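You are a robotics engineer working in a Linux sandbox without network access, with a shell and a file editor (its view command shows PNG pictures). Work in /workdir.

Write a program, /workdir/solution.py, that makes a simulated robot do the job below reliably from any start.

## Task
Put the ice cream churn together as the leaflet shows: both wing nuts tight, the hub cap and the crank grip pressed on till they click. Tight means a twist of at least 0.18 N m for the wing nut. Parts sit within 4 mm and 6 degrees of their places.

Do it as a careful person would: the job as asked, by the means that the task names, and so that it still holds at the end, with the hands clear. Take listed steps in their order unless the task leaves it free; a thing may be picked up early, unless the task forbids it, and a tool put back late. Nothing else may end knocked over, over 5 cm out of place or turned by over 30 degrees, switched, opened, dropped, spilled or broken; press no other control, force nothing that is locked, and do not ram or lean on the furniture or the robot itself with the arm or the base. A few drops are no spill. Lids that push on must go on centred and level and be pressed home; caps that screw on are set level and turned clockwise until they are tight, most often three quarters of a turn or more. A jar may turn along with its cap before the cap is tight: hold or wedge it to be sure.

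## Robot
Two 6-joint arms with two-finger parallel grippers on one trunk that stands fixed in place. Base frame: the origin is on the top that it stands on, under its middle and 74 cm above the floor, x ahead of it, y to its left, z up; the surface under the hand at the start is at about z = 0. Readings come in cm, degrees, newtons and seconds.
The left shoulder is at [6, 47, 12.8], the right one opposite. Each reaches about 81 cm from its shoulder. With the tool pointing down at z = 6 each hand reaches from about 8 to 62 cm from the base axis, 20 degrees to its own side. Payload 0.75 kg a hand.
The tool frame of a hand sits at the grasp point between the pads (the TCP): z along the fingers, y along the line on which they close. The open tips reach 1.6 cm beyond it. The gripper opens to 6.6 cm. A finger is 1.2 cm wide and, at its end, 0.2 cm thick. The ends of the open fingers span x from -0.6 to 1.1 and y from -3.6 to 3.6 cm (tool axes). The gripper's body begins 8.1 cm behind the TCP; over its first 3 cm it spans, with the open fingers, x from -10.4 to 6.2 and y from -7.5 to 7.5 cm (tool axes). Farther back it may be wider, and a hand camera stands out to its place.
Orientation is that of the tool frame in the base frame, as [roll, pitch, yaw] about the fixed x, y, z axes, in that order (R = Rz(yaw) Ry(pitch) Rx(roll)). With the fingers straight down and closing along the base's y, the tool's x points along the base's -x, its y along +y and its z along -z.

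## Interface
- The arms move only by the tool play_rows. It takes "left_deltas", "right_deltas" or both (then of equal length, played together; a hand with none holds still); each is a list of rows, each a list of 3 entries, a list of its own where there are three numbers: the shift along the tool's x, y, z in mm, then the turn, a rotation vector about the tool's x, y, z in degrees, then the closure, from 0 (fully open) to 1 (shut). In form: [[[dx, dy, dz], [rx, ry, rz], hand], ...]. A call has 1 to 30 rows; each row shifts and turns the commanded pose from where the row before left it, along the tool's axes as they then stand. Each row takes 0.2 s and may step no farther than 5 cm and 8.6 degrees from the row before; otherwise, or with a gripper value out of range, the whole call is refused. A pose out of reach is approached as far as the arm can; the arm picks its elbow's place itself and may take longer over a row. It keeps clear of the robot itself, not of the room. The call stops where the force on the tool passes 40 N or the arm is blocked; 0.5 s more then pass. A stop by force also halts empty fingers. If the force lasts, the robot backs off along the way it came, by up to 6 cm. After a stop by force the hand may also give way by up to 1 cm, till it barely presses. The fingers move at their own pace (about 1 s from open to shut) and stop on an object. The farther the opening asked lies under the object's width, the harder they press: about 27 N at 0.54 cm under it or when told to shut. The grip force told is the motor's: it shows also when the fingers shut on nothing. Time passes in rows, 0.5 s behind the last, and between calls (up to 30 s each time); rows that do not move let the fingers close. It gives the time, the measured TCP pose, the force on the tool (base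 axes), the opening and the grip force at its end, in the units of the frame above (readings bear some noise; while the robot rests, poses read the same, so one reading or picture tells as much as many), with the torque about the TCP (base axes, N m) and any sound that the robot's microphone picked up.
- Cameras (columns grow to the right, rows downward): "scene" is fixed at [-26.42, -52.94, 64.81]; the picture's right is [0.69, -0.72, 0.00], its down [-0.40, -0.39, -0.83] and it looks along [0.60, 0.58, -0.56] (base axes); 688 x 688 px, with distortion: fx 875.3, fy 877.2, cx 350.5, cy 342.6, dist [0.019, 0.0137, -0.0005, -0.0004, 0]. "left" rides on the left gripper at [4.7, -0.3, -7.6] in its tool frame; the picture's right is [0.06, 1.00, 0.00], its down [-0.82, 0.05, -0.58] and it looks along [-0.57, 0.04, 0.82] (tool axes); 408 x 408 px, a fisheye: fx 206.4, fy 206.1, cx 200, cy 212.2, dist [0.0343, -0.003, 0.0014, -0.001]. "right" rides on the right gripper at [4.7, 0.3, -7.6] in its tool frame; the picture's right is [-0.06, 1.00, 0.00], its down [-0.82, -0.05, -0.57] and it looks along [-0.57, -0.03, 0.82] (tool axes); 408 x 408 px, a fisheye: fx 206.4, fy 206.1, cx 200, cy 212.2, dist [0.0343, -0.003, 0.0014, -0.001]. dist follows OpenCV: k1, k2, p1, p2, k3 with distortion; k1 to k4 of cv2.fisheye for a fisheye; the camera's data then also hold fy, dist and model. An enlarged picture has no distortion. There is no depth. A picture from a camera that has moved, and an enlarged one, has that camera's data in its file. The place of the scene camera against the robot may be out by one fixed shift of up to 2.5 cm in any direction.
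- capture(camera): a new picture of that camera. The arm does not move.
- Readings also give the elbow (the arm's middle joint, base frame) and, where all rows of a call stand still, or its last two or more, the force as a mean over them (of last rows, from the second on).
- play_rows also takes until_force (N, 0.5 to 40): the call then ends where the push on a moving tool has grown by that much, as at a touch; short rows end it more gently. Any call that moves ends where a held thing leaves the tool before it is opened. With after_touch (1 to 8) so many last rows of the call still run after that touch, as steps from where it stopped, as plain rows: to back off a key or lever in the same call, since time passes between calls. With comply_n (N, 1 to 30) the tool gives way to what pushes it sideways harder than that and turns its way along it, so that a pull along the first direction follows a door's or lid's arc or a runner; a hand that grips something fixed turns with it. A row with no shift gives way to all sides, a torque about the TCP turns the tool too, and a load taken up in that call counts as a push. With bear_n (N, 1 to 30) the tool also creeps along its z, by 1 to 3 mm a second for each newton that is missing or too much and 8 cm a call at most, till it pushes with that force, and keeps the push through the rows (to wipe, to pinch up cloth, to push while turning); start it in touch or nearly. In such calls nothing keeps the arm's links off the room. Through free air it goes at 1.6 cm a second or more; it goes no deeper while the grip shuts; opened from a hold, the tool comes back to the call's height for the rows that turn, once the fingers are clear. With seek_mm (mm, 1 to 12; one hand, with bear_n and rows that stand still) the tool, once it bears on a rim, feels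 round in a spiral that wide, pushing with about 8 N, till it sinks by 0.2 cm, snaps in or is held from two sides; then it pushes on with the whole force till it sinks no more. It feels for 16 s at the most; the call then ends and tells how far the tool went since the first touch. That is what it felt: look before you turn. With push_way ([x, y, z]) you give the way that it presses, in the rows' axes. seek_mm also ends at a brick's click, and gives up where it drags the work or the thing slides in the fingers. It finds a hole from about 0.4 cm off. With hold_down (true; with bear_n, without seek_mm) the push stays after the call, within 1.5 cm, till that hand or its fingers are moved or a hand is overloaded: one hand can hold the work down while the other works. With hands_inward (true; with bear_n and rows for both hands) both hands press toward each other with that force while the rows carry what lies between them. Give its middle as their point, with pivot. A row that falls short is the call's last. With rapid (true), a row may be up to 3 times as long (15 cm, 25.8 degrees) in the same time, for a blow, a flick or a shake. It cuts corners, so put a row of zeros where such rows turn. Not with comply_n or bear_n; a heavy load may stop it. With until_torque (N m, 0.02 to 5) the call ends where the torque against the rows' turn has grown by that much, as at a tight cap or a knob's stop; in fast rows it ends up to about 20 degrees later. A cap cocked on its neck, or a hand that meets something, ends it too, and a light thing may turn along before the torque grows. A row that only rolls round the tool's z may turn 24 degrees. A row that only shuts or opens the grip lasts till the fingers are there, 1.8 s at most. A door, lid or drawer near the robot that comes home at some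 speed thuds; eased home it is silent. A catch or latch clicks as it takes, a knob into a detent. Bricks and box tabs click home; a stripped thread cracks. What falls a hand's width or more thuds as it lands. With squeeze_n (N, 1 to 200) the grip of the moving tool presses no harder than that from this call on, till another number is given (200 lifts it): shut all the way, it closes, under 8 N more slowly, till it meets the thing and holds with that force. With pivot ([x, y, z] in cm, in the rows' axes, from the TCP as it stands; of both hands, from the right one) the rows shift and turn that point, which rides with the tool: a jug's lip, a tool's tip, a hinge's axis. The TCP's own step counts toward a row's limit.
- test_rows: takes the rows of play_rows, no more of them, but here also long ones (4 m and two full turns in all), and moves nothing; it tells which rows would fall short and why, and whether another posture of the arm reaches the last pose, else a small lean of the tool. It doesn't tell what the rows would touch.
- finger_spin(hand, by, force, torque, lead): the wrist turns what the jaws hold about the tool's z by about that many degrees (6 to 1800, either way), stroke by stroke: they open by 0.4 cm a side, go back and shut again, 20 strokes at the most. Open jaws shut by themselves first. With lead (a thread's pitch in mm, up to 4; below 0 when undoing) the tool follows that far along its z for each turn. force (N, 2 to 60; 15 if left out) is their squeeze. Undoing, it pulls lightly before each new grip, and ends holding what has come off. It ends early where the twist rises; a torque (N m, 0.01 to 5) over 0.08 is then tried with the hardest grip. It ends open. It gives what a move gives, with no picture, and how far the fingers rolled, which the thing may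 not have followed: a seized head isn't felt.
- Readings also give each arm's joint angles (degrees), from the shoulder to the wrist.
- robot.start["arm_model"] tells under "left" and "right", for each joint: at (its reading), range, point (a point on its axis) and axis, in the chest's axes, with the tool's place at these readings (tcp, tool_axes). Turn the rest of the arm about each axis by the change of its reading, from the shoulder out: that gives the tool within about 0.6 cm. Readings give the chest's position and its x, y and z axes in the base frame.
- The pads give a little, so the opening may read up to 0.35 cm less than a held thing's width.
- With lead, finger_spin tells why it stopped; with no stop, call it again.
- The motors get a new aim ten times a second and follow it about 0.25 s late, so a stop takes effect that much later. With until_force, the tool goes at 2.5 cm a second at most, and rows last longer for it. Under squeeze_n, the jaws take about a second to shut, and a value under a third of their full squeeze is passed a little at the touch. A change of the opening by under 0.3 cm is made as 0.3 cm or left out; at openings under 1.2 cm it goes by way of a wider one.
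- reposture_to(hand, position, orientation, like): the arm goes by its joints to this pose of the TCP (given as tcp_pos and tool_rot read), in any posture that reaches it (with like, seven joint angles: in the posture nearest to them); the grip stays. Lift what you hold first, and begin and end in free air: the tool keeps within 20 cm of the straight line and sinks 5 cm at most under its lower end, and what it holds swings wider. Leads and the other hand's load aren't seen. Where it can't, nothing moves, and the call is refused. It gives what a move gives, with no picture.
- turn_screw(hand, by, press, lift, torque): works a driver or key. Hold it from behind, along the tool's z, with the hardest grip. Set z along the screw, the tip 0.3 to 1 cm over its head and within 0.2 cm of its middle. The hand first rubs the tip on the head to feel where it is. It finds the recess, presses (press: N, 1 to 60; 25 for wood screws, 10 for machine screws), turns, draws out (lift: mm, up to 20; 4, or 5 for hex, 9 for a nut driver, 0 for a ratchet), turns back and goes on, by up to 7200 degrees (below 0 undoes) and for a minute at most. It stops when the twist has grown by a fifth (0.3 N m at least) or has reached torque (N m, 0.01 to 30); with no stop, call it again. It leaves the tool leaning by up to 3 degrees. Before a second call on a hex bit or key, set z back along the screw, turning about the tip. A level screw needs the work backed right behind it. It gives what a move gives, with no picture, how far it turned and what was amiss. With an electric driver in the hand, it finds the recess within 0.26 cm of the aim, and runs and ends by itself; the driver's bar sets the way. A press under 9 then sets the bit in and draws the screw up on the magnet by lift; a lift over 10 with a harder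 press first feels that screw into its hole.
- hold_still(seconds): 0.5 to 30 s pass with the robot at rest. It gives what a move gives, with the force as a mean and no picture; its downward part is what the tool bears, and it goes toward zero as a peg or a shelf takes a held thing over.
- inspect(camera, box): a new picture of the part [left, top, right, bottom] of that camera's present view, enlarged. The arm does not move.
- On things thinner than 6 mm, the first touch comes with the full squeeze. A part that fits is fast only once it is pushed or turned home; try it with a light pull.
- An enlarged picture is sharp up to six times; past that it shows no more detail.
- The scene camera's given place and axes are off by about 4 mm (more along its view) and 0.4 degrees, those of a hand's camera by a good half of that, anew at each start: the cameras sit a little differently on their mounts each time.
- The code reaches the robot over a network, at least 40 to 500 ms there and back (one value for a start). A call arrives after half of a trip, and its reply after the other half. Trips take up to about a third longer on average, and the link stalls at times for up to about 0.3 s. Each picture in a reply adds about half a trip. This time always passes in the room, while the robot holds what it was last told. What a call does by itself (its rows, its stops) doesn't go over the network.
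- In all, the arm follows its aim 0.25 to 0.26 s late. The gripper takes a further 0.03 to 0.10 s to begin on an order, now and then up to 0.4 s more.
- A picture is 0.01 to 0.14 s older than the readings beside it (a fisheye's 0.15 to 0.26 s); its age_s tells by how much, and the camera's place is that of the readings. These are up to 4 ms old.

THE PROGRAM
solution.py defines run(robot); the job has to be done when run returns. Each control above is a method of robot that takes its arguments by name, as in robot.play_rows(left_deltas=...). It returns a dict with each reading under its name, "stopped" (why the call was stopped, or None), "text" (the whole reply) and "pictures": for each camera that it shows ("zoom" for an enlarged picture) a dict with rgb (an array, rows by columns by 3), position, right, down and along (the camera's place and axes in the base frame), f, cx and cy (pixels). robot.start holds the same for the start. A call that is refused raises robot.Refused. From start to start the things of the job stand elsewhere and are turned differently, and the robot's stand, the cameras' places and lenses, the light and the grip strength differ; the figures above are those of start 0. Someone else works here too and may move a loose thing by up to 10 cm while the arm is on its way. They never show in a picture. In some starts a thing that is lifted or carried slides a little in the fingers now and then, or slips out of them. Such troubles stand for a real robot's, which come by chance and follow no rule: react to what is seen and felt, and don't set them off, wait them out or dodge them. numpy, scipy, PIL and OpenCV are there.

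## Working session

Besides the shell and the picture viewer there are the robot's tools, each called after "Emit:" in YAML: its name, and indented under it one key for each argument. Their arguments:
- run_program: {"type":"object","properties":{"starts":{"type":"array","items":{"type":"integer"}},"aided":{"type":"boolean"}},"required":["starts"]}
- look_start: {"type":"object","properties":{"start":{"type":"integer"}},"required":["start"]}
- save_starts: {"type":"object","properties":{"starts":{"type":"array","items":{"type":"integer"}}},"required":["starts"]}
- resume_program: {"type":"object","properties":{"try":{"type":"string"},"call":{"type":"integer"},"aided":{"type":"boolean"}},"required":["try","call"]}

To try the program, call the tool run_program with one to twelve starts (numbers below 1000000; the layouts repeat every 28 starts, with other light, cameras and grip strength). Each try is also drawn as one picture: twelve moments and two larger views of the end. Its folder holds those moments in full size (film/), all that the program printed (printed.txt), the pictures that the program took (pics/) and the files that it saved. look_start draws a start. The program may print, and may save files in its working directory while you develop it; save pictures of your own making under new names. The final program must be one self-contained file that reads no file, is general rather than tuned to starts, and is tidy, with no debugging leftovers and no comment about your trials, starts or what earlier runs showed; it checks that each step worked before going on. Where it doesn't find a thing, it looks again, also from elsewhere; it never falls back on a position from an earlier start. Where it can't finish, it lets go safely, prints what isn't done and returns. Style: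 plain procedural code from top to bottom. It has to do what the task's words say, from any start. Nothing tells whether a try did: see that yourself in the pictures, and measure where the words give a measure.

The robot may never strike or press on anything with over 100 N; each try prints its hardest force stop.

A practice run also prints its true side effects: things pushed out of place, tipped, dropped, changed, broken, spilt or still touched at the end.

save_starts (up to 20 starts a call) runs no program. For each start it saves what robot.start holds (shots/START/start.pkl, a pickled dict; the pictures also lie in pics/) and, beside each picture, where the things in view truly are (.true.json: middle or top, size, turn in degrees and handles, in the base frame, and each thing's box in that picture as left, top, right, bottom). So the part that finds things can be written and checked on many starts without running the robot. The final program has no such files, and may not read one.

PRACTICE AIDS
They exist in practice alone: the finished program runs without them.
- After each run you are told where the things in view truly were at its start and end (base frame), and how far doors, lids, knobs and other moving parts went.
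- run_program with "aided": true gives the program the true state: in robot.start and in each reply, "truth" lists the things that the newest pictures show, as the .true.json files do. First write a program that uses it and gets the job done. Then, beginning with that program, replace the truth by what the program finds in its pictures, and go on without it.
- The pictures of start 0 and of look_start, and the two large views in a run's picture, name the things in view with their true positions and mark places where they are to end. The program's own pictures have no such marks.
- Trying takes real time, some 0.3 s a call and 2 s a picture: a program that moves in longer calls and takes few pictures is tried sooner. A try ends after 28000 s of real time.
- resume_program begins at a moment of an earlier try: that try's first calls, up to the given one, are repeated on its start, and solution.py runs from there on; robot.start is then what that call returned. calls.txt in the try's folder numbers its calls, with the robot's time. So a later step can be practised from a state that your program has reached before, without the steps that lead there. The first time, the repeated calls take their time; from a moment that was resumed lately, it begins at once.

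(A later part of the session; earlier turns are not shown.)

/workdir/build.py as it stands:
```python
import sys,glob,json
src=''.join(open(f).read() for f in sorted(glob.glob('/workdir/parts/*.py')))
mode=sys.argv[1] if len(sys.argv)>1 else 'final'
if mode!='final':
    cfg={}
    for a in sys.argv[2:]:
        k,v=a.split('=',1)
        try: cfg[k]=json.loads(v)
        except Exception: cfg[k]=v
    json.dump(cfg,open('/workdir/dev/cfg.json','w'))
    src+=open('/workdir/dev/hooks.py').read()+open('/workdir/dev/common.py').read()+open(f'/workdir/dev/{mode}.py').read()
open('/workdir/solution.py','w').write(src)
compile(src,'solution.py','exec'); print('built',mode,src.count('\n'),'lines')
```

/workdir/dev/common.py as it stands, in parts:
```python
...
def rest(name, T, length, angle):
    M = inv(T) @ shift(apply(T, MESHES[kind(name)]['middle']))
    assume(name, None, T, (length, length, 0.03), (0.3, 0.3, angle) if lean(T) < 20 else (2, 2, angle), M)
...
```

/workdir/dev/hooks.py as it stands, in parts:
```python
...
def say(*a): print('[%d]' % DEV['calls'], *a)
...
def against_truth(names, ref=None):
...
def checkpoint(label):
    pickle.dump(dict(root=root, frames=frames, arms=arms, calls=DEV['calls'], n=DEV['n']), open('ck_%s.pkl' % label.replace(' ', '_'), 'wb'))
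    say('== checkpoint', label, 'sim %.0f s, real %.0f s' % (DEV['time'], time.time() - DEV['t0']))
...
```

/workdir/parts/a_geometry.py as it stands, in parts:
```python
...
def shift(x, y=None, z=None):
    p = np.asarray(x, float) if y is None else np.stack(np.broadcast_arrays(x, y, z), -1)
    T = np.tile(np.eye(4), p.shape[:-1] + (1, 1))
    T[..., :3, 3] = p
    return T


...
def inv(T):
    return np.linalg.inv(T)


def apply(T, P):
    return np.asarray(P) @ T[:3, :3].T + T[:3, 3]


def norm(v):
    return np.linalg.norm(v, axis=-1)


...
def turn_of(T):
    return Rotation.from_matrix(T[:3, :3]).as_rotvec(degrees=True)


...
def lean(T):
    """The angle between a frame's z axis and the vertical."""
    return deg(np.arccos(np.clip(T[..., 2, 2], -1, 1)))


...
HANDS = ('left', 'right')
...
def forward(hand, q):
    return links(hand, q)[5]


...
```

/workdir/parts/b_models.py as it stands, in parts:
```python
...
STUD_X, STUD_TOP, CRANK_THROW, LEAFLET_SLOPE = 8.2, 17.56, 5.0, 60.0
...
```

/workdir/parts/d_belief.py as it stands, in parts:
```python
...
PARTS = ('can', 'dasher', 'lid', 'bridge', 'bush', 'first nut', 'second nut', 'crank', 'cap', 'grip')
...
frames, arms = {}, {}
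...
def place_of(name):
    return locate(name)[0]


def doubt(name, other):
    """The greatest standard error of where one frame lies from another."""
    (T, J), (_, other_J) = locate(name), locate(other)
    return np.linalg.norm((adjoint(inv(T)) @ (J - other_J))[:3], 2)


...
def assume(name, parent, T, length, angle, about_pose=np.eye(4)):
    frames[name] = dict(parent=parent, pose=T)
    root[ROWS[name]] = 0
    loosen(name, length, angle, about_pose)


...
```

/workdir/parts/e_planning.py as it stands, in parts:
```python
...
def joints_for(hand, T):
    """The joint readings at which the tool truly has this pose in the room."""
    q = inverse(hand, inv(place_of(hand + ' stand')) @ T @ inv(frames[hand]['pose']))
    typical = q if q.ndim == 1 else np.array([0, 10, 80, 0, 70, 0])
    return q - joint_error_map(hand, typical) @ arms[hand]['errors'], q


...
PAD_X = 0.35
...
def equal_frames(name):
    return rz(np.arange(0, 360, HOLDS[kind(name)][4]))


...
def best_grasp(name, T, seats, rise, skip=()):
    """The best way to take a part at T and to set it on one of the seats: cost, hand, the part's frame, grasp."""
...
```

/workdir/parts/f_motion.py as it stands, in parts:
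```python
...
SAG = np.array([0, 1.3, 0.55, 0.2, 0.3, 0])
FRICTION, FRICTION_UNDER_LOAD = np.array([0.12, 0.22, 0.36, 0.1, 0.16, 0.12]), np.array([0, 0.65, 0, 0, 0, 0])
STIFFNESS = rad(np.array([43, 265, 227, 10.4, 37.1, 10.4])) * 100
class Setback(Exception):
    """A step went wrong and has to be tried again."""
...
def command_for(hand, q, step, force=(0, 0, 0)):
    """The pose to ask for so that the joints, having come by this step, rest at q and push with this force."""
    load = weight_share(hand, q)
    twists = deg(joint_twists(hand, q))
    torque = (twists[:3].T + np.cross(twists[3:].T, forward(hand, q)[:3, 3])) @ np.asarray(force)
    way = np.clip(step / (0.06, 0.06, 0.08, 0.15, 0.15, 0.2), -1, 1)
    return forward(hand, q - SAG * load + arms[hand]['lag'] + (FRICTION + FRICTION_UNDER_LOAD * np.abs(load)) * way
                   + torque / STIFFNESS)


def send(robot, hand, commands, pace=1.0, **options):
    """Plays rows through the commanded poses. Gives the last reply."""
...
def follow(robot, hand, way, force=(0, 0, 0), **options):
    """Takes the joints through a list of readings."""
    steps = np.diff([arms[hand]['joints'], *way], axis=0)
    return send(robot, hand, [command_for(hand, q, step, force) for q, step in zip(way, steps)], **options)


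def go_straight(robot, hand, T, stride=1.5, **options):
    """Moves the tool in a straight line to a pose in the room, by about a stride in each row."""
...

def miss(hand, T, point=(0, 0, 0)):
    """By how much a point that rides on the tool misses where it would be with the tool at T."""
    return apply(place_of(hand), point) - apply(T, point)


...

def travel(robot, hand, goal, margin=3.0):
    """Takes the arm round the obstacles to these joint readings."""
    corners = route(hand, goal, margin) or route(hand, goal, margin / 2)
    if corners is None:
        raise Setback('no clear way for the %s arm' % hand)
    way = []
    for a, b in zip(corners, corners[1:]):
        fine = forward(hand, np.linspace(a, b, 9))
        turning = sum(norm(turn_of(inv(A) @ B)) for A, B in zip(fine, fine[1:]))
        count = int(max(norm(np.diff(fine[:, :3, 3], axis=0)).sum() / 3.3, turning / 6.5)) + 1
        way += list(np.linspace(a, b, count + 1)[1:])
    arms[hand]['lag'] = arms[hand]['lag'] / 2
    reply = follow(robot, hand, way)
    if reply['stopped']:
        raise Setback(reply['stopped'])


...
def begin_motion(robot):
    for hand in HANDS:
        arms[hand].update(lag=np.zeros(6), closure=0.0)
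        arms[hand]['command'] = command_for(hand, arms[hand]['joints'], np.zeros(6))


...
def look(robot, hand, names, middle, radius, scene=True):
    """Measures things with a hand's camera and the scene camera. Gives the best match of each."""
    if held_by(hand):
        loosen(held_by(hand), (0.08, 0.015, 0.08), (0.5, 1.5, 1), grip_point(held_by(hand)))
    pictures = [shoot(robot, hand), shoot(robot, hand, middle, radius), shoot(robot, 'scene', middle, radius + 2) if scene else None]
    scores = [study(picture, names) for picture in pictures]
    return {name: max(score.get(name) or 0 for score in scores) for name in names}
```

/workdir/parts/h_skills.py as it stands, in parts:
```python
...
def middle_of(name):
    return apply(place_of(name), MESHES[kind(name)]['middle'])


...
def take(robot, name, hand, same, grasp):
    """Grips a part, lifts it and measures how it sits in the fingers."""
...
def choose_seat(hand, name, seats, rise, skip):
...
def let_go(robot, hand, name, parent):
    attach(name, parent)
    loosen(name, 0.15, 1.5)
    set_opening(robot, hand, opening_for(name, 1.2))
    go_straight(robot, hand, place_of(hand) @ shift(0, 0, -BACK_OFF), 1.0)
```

Emit:
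resume_program:
  try: "016_start0"
  call: 185
  aided: true

```text
start 0: the program ran to its end; ended at 240 s after 53 calls; force stops 0; side effects: none; picture: runs/017_start0/film.png
truly, at the start (base frame, cm): churn tub middle [18.2, 3.6, 8.8], turned -101.0 degrees; freezer can middle [18.9, 22.7, 5.8], turned 106.0 degrees; dasher middle [21.3, 32.6, 9.0], turned 75.0 degrees; can lid middle [32.7, 47.0, 1.2], turned 127.0 degrees; churn bridge middle [30.9, -17.5, 0.6], turned -90.0 degrees; brass bush middle [42.4, -5.4, 1.1], turned 62.0 degrees; churn crank middle [34.3, 7.0, 1.4], turned -81.0 degrees; wing nut middle [10.4, -13.3, 0.8], turned 101.0 degrees; wing nut middle [29.9, -31.1, 0.8], turned -150.0 degrees; hub cap middle [46.0, -20.8, 0.9], turned 79.0 degrees; crank grip middle [30.8, -3.4, 1.2], turned 109.0 degrees; dasher block middle [36.8, 29.5, 1.2], turned -90.0 degrees; ice cream churn leaflet middle [56.8, 7.0, 13.3], turned -93.0 degrees; pump collar middle [32.8, -49.0, 1.7], turned -90.0 degrees
truly, at the end (base frame, cm): churn tub middle [18.2, 3.6, 8.8], turned -101.0 degrees; freezer can middle [18.2, 3.5, 7.6], turned 93.0 degrees; dasher middle [18.1, 3.4, 11.2], turned 78.0 degrees; can lid middle [18.2, 3.4, 13.9], turned 49.0 degrees; churn bridge middle [18.2, 3.6, 16.2], turned -101.0 degrees; brass bush middle [42.4, -5.4, 1.1], turned 62.0 degrees; churn crank middle [34.3, 7.0, 1.4], turned -81.0 degrees; wing nut middle [10.4, -13.3, 0.8], turned 101.0 degrees; wing nut middle [29.9, -31.1, 0.8], turned -150.0 degrees; hub cap middle [46.0, -20.8, 0.9], turned 79.0 degrees; crank grip middle [30.8, -3.4, 1.2], turned 109.0 degrees; dasher block middle [36.8, 29.5, 1.2], turned -90.0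 degrees; ice cream churn leaflet middle [56.8, 7.0, 13.3], turned -93.0 degrees
```

```bash
cd /workdir; cat $(ls -d runs/* | tail -1)/log.txt | cut -c1-220
```

```text
[185] bridge cost 1.430764696498888 right tilt 20.0 -0.3420201433256689 plan s 0.12412595748901367
[194]   pic 1 right camera f206 tub 0.74 bridge 0.84 block 0.80 crank 0.70
[194]   pic 2 right camera f743 bridge 0.84
[194]   pic 3 scene f5253 bridge 0.79
[197]   pic 4 right camera f206 bridge 0.84 tub 0.73 block 0.81 crank 0.67
[197]   pic 5 right camera f621 bridge 0.83
[204]   pic 6 right camera f206 bridge 0.84
[204]   pic 7 right camera f95 bridge 0.84
[204]   pic 8 scene f2599 bridge 0.81
[204] in hand vs plan [-0.01 -0.01 -0.02] [-0.18  0.19 -0.07] open 3.37
[204] == checkpoint bridge taken sim 210 s, real 120 s
[212]   pic 9 right camera f206 bridge 0.83 tub 0.84
[212]   pic 10 right camera f350 bridge 0.83 tub 0.82
[212]   pic 11 scene f4215 tub 0.71 dasher 0.73 can 0.71 bridge 0.77 lid 0.65
[212] rel [-0.08 -0.11 21.24] [-0.16  0.3   0.16] doubt 0.05936885605871887
[212]    truth bridge [18.2, 3.8, 21.8] yaw -101.0 tilt 1 | belief-truth [-0.09 -0.09  0.01] yaw 79 tilt 0.4
[217]   pic 12 right camera f206 tub 0.83 bridge 0.83
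[217]   pic 13 right camera f329 tub 0.82 bridge 0.83
[217]   pic 14 scene f4215 tub 0.71 dasher 0.75 can 0.71 bridge 0.77 lid 0.65
[217] rel [ 0.06 -0.06 20.43] [ 0.27 -0.12  0.11] doubt 0.047912556437286896
[217]    truth bridge [18.2, 3.6, 20.9] yaw -101.0 tilt 0 | belief-truth [-0.06 -0.04  0.1 ] yaw 79 tilt 0.3
[224]   z 20.00 miss [0.11 0.1  0.16] F [2.2, 6.3, 0.0]
[225]   z 19.60 miss [ 0.09 -0.    0.16] F [1.9, 6.2, 0.0]
[226]   z 19.20 miss [0.07 0.04 0.19] F [1.3, 3.4, -0.1]
[227]   z 18.80 miss [0.1  0.08 0.21] F [0.9, 4.0, -0.9]
[228]   z 17.80 miss [-0.12  0.11  0.24] F [0.0, 3.1, -0.6]
[229]   z 16.80 miss [-0.1   0.11  0.88] F [0.1, 0.4, 7.0]
[232]   pic 15 right camera f206 tub 0.83 dasher 0.77 bridge 0.83
[232]   pic 16 right camera f314 tub 0.78 bridge 0.84 dasher 0.78
[232]   pic 17 scene f4251 tub 0.67 dasher 0.74 can 0.70 bridge 0.78 lid 0.66
[232]    truth bridge [18.2, 3.7, 18.2] yaw -101.0 tilt 0 | belief-truth [-0.08  0.02  0.01] yaw 79 tilt 0.3
[232] rel [-0.1  -0.09 17.64]
[238]   pic 18 right camera f206 tub 0.80 dasher 0.78 bridge 0.30 lid 0.83
[238]   pic 19 right camera f497 tub 0.75 dasher 0.77 lid 0.84 bridge 0.39
[238]   pic 20 scene f4273 tub 0.42 dasher 0.67 can 0.63 lid 0.44 bridge 0.30
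[238]    truth bridge [18.2, 3.6, 16.2] yaw -101.0 tilt 0 | belief-truth [ 0.04 -0.    1.97] yaw 79 tilt 0.2
[238]    truth can [18.2, 3.5, 7.6] yaw 93.0 tilt 0 | belief-truth [-0.05  0.03  0.04] yaw -88 tilt 0.2
[238]    truth dasher [18.1, 3.4, 11.2] yaw 78.0 tilt 0 | belief-truth [0.   0.04 0.01] yaw -101 tilt 0.1
[238]    truth lid [18.2, 3.4, 13.9] yaw 49.0 tilt 0 | belief-truth [-0.02  0.03  0.  ] yaw -86 tilt 0.0
[238] rel [ 0.    0.05 17.6 ] 0.1685024968956957
[238] == checkpoint bridge sim 239 s, real 157 s
Traceback (most recent call last):
  File "solution.py", line 1203, in run
    main(robot)
    ~~~~^^^^^^^
  File "solution.py", line 1242, in main
    for n in CFG['parts']: xplace(robot,n)
                           ~~~~~~^^^^^^^^^
  File "solution.py", line 1212, in xplace
    say(name,'cost',cost,hand,'tilt',180-lean(grasp),grasp[2,0],'plan s',time.time()-t)
                                         ~~~~^^^^^^^
  File "solution.py", line 82, in lean
    return deg(np.arccos(np.clip(T[..., 2, 2], -1, 1)))
                                 ~^^^^^^^^^^^
TypeError: 'NoneType' object is not subscriptable
[238] == checkpoint end sim 239 s, real 158 s
```

```bash
cd /workdir; python - <<'EOF'
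p='parts/f_motion.py'; s=open(p).read()
s=s.replace("""    return forward(hand, q - SAG * load + arms[hand]['lag'] + (FRICTION + FRICTION_UNDER_LOAD * np.abs(load)) * way
                   + torque / STIFFNESS)""","""    up, down = arms[hand]['lag']
    friction = FRICTION + FRICTION_UNDER_LOAD * np.abs(load) + (up - down) / 2
    return forward(hand, q - SAG * load + (up + down) / 2 + friction * way + torque / STIFFNESS)""")
s=s.replace('''    """Takes the joints through a list of readings."""
    steps = np.diff([arms[hand]['joints'], *way], axis=0)
    return send(robot, hand, [command_for(hand, q, step, force) for q, step in zip(way, steps)], **options)''','''    """Takes the joints through a list of readings, and lets them come to rest."""
    steps = np.diff([arms[hand]['joints'], *way], axis=0)
    commands = [command_for(hand, q, step, force) for q, step in zip(way, steps)]
    return send(robot, hand, commands + commands[-1:] * 2, **options)''')
a=s.index("def miss("); b=s.index("def travel(")
s=s[:a]+'''def miss(hand, T, points=((PAD_X, 0, 1),)):
    """By how much the worst of some points that ride on the tool misses where it would be with the tool at T."""
    return max(apply(place_of(hand), points) - apply(T, points), key=lambda gap: norm(gap[:2]))


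def step_to(robot, hand, T, stride=1.5):
    """A straight move through free air, which also teaches how far each joint lags its command."""
    goal = joints_for(hand, T)[0]
    step = goal - arms[hand]['joints']
    reply = go_straight(robot, hand, T, stride)
    if reply['stopped']:
        raise Setback(reply['stopped'])
    shares = np.where([step > 0, step < 0], 0.6, 0.15) * (np.abs(step) > 0.04)
    arms[hand]['lag'] = np.clip(arms[hand]['lag'] + shares * (goal - arms[hand]['joints']), -0.8, 0.8)
    return reply


def settle(robot, hand, T, within=0.1, points=((PAD_X, 0, 1),), tries=6):
    """Brings the tool to T in free air, correcting for the joints' friction until it is there."""
    for _ in range(tries):
        if norm(miss(hand, T, points) * (1, 1, 0.6)) < within and norm(turn_of(inv(place_of(hand)) @ T)) < 1:
            return
        step_to(robot, hand, T)


'''+s[b:]
s=s.replace("lag=np.zeros(6)","lag=np.zeros((2, 6))")
open(p,'w').write(s)
EOF
cat >> parts/h_skills.py <<'EOF'


def lower(robot, hand, name, seat, mouth, within, points):
    """Brings a held part down to just above the height at which it enters, true to within so much, then past it.
    Gives whether it went in."""
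    def tool(height):
        return shift(0, 0, height) @ seat @ inv(frames[name]['pose'])

    points = apply(frames[name]['pose'], points)
    for _ in range(4):
        for height in (0.9, 0.6, 0.35, 0.2):
            step_to(robot, hand, tool(mouth + height), 0.5)
            say('   approach', height, miss(hand, tool(mouth + height), points))
        if norm(miss(hand, tool(mouth + 0.2), points)[:2]) < within:
            break
        step_to(robot, hand, tool(mouth + 1.3), 0.5)
    for depth in (0.15, 0.6):
        r = go_straight(robot, hand, tool(mouth - depth), 0.3)
        say('   enter', depth, miss(hand, tool(mouth - depth), points), r[hand + '_mean force'])
    return miss(hand, tool(mouth), points)[2] < -0.25
EOF
cat > dev/x2.py <<'EOF'
def xplace(robot,name,local,z0,mouth,skip,within=0.05,points=((0,0,0),)):
    rise=mouth+2.0
    t=time.time(); cost,hand,same,grasp=best_grasp(name,place_of(name),place_of('tub')@local,rise,skip)
    say(name,'cost',cost,hand,'tilt',180-lean(grasp),grasp[2,0],'plan s',time.time()-t)
    take(robot,name,hand,same,grasp)
    say('in hand vs plan',(frames[name]['pose']@grasp)[:3,3],turn_of(frames[name]['pose']@grasp),'open',arms[hand]['opening'])
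    checkpoint(name+' taken')
    k=choose_seat(hand,name,place_of('tub')@local,rise,skip)
    goal=lambda z:shift(0,0,z)@place_of('tub')@local[k]@inv(frames[name]['pose'])
    travel(robot,hand,joints_for(hand,goal(rise))[0])
    done=[n for n in PARTS if frames[n]['parent']=='tub']
    for z in (mouth+1.3,mouth+1.3):
        settle(robot,hand,goal(z),0.2)
        look(robot,hand,['tub',*done,name],apply(place_of('tub')@local[k],(0,0,mouth)),3.5)
        say('rel',(inv(place_of('tub')@local[k])@place_of(name))[:3,3],turn_of(inv(place_of('tub')@local[k])@place_of(name)),'doubt',doubt(name,'tub'))
        against_truth([name],'tub')
    say('in:',lower(robot,hand,name,place_of('tub')@local[k],mouth,within,points))
    z=mouth-0.6
    while z>-1.2:
        z-=0.4
        r=go_straight(robot,hand,goal(z),0.5)
        e=miss(hand,goal(z))
        say('  z %.2f'%z,'miss',e,'F',r[hand+'_mean force'])
        if e[2]>0.6: break
    look(robot,hand,['tub',*done,name],middle_of(name),3.5); against_truth([name],'tub')
    say('rel',(inv(place_of('tub'))@place_of(name))[:3,3])
    checkpoint(name+' down')
    go_straight(robot,hand,goal(z+e[2]))
    let_go(robot,hand,name,'tub')
    look(robot,hand,['tub',*done,name],middle_of(name),3.5); against_truth([name,*done],'tub')
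    say('rel',(inv(place_of('tub'))@place_of(name))[:3,3],lean(place_of(name)))
    checkpoint(name)
def main(robot):
    for h in HANDS: arms[h]['lag']=np.zeros((2,6))
    assume('bridge','tub',shift(0,0,15.6),(0.05,0.05,0.1),0.3)
    look(robot,'right',['tub','bridge'],middle_of('bridge'),8); say(frames['bridge']['pose'][:3,3])
    d=frames['dasher']['pose'][:3,3]
    xplace(robot,'bush',shift(d[0],d[1],15.7)@equal_frames('bush'),0,20.15-15.7,['dasher','bridge'])
    sx=min((STUD_X,-STUD_X),key=lambda x:apply(place_of('tub'),(x,0,0))[1])
    xplace(robot,'first nut',shift(sx,0,16.75)@equal_frames('bush'),0,17.56-16.75,['bridge'])
EOF
python build.py x2 resume=/workdir/runs/017_start0/ck_bridge.pkl; tail -1 runs/017_start0/calls.txt
```

```text
built x2 1274 lines
238 239.8 s inspect
```

Emit:
resume_program:
  try: "017_start0"
  call: 238
  aided: true

```text
start 0: the program ran to its end; ended at 295 s after 53 calls; force stops 0; side effects: none; picture: runs/018_start0/film.png
truly, at the start (base frame, cm): churn tub middle [18.2, 3.6, 8.8], turned -101.0 degrees; freezer can middle [18.9, 22.7, 5.8], turned 106.0 degrees; dasher middle [21.3, 32.6, 9.0], turned 75.0 degrees; can lid middle [32.7, 47.0, 1.2], turned 127.0 degrees; churn bridge middle [30.9, -17.5, 0.6], turned -90.0 degrees; brass bush middle [42.4, -5.4, 1.1], turned 62.0 degrees; churn crank middle [34.3, 7.0, 1.4], turned -81.0 degrees; wing nut middle [10.4, -13.3, 0.8], turned 101.0 degrees; wing nut middle [29.9, -31.1, 0.8], turned -150.0 degrees; hub cap middle [46.0, -20.8, 0.9], turned 79.0 degrees; crank grip middle [30.8, -3.4, 1.2], turned 109.0 degrees; dasher block middle [36.8, 29.5, 1.2], turned -90.0 degrees; ice cream churn leaflet middle [56.8, 7.0, 13.3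], turned -93.0 degrees; pump collar middle [32.8, -49.0, 1.7], turned -90.0 degrees
truly, at the end (base frame, cm): churn tub middle [18.2, 3.6, 8.8], turned -101.0 degrees; freezer can middle [18.2, 3.5, 7.6], turned 93.0 degrees; dasher middle [18.2, 3.5, 11.2], turned 78.0 degrees; can lid middle [18.2, 3.4, 13.9], turned 49.0 degrees; churn bridge middle [18.2, 3.5, 16.2], turned -101.0 degrees; brass bush middle [18.2, 3.5, 17.0], turned 94.0 degrees; churn crank middle [34.3, 7.0, 1.4], turned -81.0 degrees; wing nut middle [10.4, -13.3, 0.8], turned 101.0 degrees; wing nut middle [29.9, -31.1, 0.8], turned -150.0 degrees; hub cap middle [46.0, -20.8, 0.9], turned 79.0 degrees; crank grip middle [30.8, -3.4, 1.2], turned 109.0 degrees; dasher block middle [36.8, 29.5, 1.2], turned -90.0 degrees; ice cream churn leaflet middle [56.8, 7.0, 13.3], turned -93.0 degrees
```

```bash
cd /workdir; cat $(ls -d runs/* | tail -1)/log.txt | cut -c1-220
```

```text
[241]   pic 1 right camera f206 tub 0.77 bridge 0.82
[241]   pic 2 right camera f281 tub 0.77 bridge 0.83
[241]   pic 3 scene f3029 tub 0.70 bridge 0.81
[241] [-0.01 -0.05 15.62]
[241] bush cost 0.7884519477417795 right tilt 20.0 -0.3420201433256689 plan s 0.864605188369751
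[247]   pic 4 right camera f206 crank 0.78 bush 0.71
[247]   pic 5 right camera f740 bush 0.72
[247]   pic 6 scene f5242 bush 0.79
[250]   pic 7 right camera f206 crank 0.78 bush 0.65
[250]   pic 8 right camera f620 bush 0.73
[257]   pic 9 right camera f206 bush 0.66
[257]   pic 10 right camera f885 bush 0.74
[257]   pic 11 scene f5287 bush 0.74
[257] in hand vs plan [-0.    0.01 -0.14] [ 0.54 -0.15  0.75] open 2.58
[257] == checkpoint bush taken sim 257 s, real 58 s
[262]   pic 12 right camera f206 bridge 0.83 tub 0.80 dasher 0.75 lid 0.82 bush 0.70
[262]   pic 13 right camera f585 tub 0.66 bridge 0.84 dasher 0.76 lid 0.85 bush 0.76
[262]   pic 14 scene f5238 dasher 0.68 bridge 0.82 lid 0.84 bush 0.75
[262] rel [-0.1  -0.04  5.58] [0.37 0.58 0.33] doubt 0.040570848760118114
[262]    truth bush [18.2, 3.4, 22.3] yaw 95.0 tilt 1 | belief-truth [-0.07 -0.04  0.03] yaw 79 tilt 0.7
[265]   pic 15 right camera f206 tub 0.80 bridge 0.83 dasher 0.72 lid 0.83 bush 0.68
[265]   pic 16 right camera f585 tub 0.67 bridge 0.84 dasher 0.74 lid 0.85 bush 0.77
[265]   pic 17 scene f5238 dasher 0.68 bridge 0.82 lid 0.84 bush 0.72
[265] rel [-0.11 -0.04  5.59] [0.43 0.51 0.71] doubt 0.03849657650403072
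[265]    truth bush [18.2, 3.4, 22.3] yaw 95.0 tilt 1 | belief-truth [-0.07 -0.05  0.04] yaw 80 tilt 0.7
[266]    approach 0.9 [ 0.03  0.02 -0.08]
[267]    approach 0.6 [-0.04 -0.04  0.01]
[268]    approach 0.35 [-0.03  0.05  0.09]
[269]    approach 0.2 [-0.04 -0.03 -0.01]
[270]    enter 0.15 [-0.01 -0.05 -0.18] [1.41, 5.08, 1.35]
[271]    enter 0.6 [ 0.02 -0.12 -0.14] [1.45, 6.14, 1.05]
[271] in: True
[272]   z 3.45 miss [-0.08 -0.06 -0.04] F [1.23, 5.66, 1.15]
[273]   z 3.05 miss [-0.12 -0.03 -0.17] F [0.29, 1.66, -0.19]
[274]   z 2.65 miss [-0.08  0.01 -0.08] F [0.75, 4.03, 0.91]
[275]   z 2.25 miss [-0.06 -0.03 -0.15] F [1.39, 5.82, 1.37]
[276]   z 1.85 miss [-0.02  0.03 -0.07] F [0.77, 3.89, 0.4]
[277]   z 1.45 miss [-0.04 -0.03  0.03] F [0.85, 4.09, 0.93]
[278]   z 1.05 miss [-0.01  0.05  0.03] F [0.44, 2.14, 3.15]
[279]   z 0.65 miss [ 0.   -0.01  0.08] F [0.82, 2.67, 3.15]
[280]   z 0.25 miss [0.03 0.05 0.3 ] F [0.13, 1.05, 7.88]
[281]   z -0.15 miss [0.02 0.06 0.48] F [0.43, 1.92, 10.53]
[282]   z -0.55 miss [0.03 0.09 0.86] F [-0.53, -2.56, 13.32]
[285]   pic 18 right camera f206 tub 0.81 bridge 0.84 dasher 0.70 lid 0.80 bush 0.78
[285]   pic 19 right camera f516 tub 0.69 bridge 0.85 dasher 0.77 lid 0.82 bush 0.77
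[285]   pic 20 scene f5249 tub 0.66 bridge 0.78 can 0.67 lid 0.71 bush 0.82
[285]    truth bush [18.2, 3.6, 17.0] yaw 94.0 tilt 0 | belief-truth [-0.06 -0.1   0.04] yaw 79 tilt 0.4
[285] rel [ 0.11 -0.04 15.99]
[285] == checkpoint bush down sim 288 s, real 102 s
[291]   pic 21 right camera f206 bridge 0.81 tub 0.77 dasher 0.74 lid 0.83 bush 0.81
[291]   pic 22 right camera f735 tub 0.63 bridge 0.85 dasher 0.74 lid 0.81 bush 0.81
[291]   pic 23 scene f5242 tub 0.66 bridge 0.80 dasher 0.62 can 0.63 lid 0.73 bush 0.81
[291]    truth bush [18.2, 3.5, 17.0] yaw 94.0 tilt 0 | belief-truth [-0.07 -0.02  0.06] yaw 79 tilt 0.2
[291]    truth can [18.2, 3.5, 7.6] yaw 93.0 tilt 0 | belief-truth [-0.04  0.03  0.04] yaw -87 tilt 0.1
[291]    truth dasher [18.2, 3.5, 11.2] yaw 78.0 tilt 0 | belief-truth [-0.1  -0.06  0.01] yaw -101 tilt 0.1
[291]    truth lid [18.2, 3.4, 13.9] yaw 49.0 tilt 0 | belief-truth [-0.02  0.02  0.01] yaw -86 tilt 0.0
[291]    truth bridge [18.2, 3.5, 16.2] yaw -101.0 tilt 0 | belief-truth [-0.04  0.14 -0.02] yaw -101 tilt 0.7
[291] rel [ 0.13 -0.05 16.01] 0.16927356028227475
[291] == checkpoint bush sim 295 s, real 111 s
Traceback (most recent call last):
  File "solution.py", line 1231, in run
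    main(robot)
    ~~~~^^^^^^^
  File "solution.py", line 1274, in main
    xplace(robot,'first nut',shift(sx,0,16.75)@equal_frames('bush'),0,17.56-16.75,['bridge'])
    ~~~~~~^^^^^^^^^^^^^^^^^^^^^^^^^^^^^^^^^^^^^^^^^^^^^^^^^^^^^^^^^^^^^^^^^^^^^^^^^^^^^^^^^^^
  File "solution.py", line 1238, in xplace
    say(name,'cost',cost,hand,'tilt',180-lean(grasp),grasp[2,0],'plan s',time.time()-t)
                                         ~~~~^^^^^^^
  File "solution.py", line 82, in lean
    return deg(np.arccos(np.clip(T[..., 2, 2], -1, 1)))
                                 ~^^^^^^^^^^^
TypeError: 'NoneType' object is not subscriptable
[291] == checkpoint end sim 295 s, real 111 s
```

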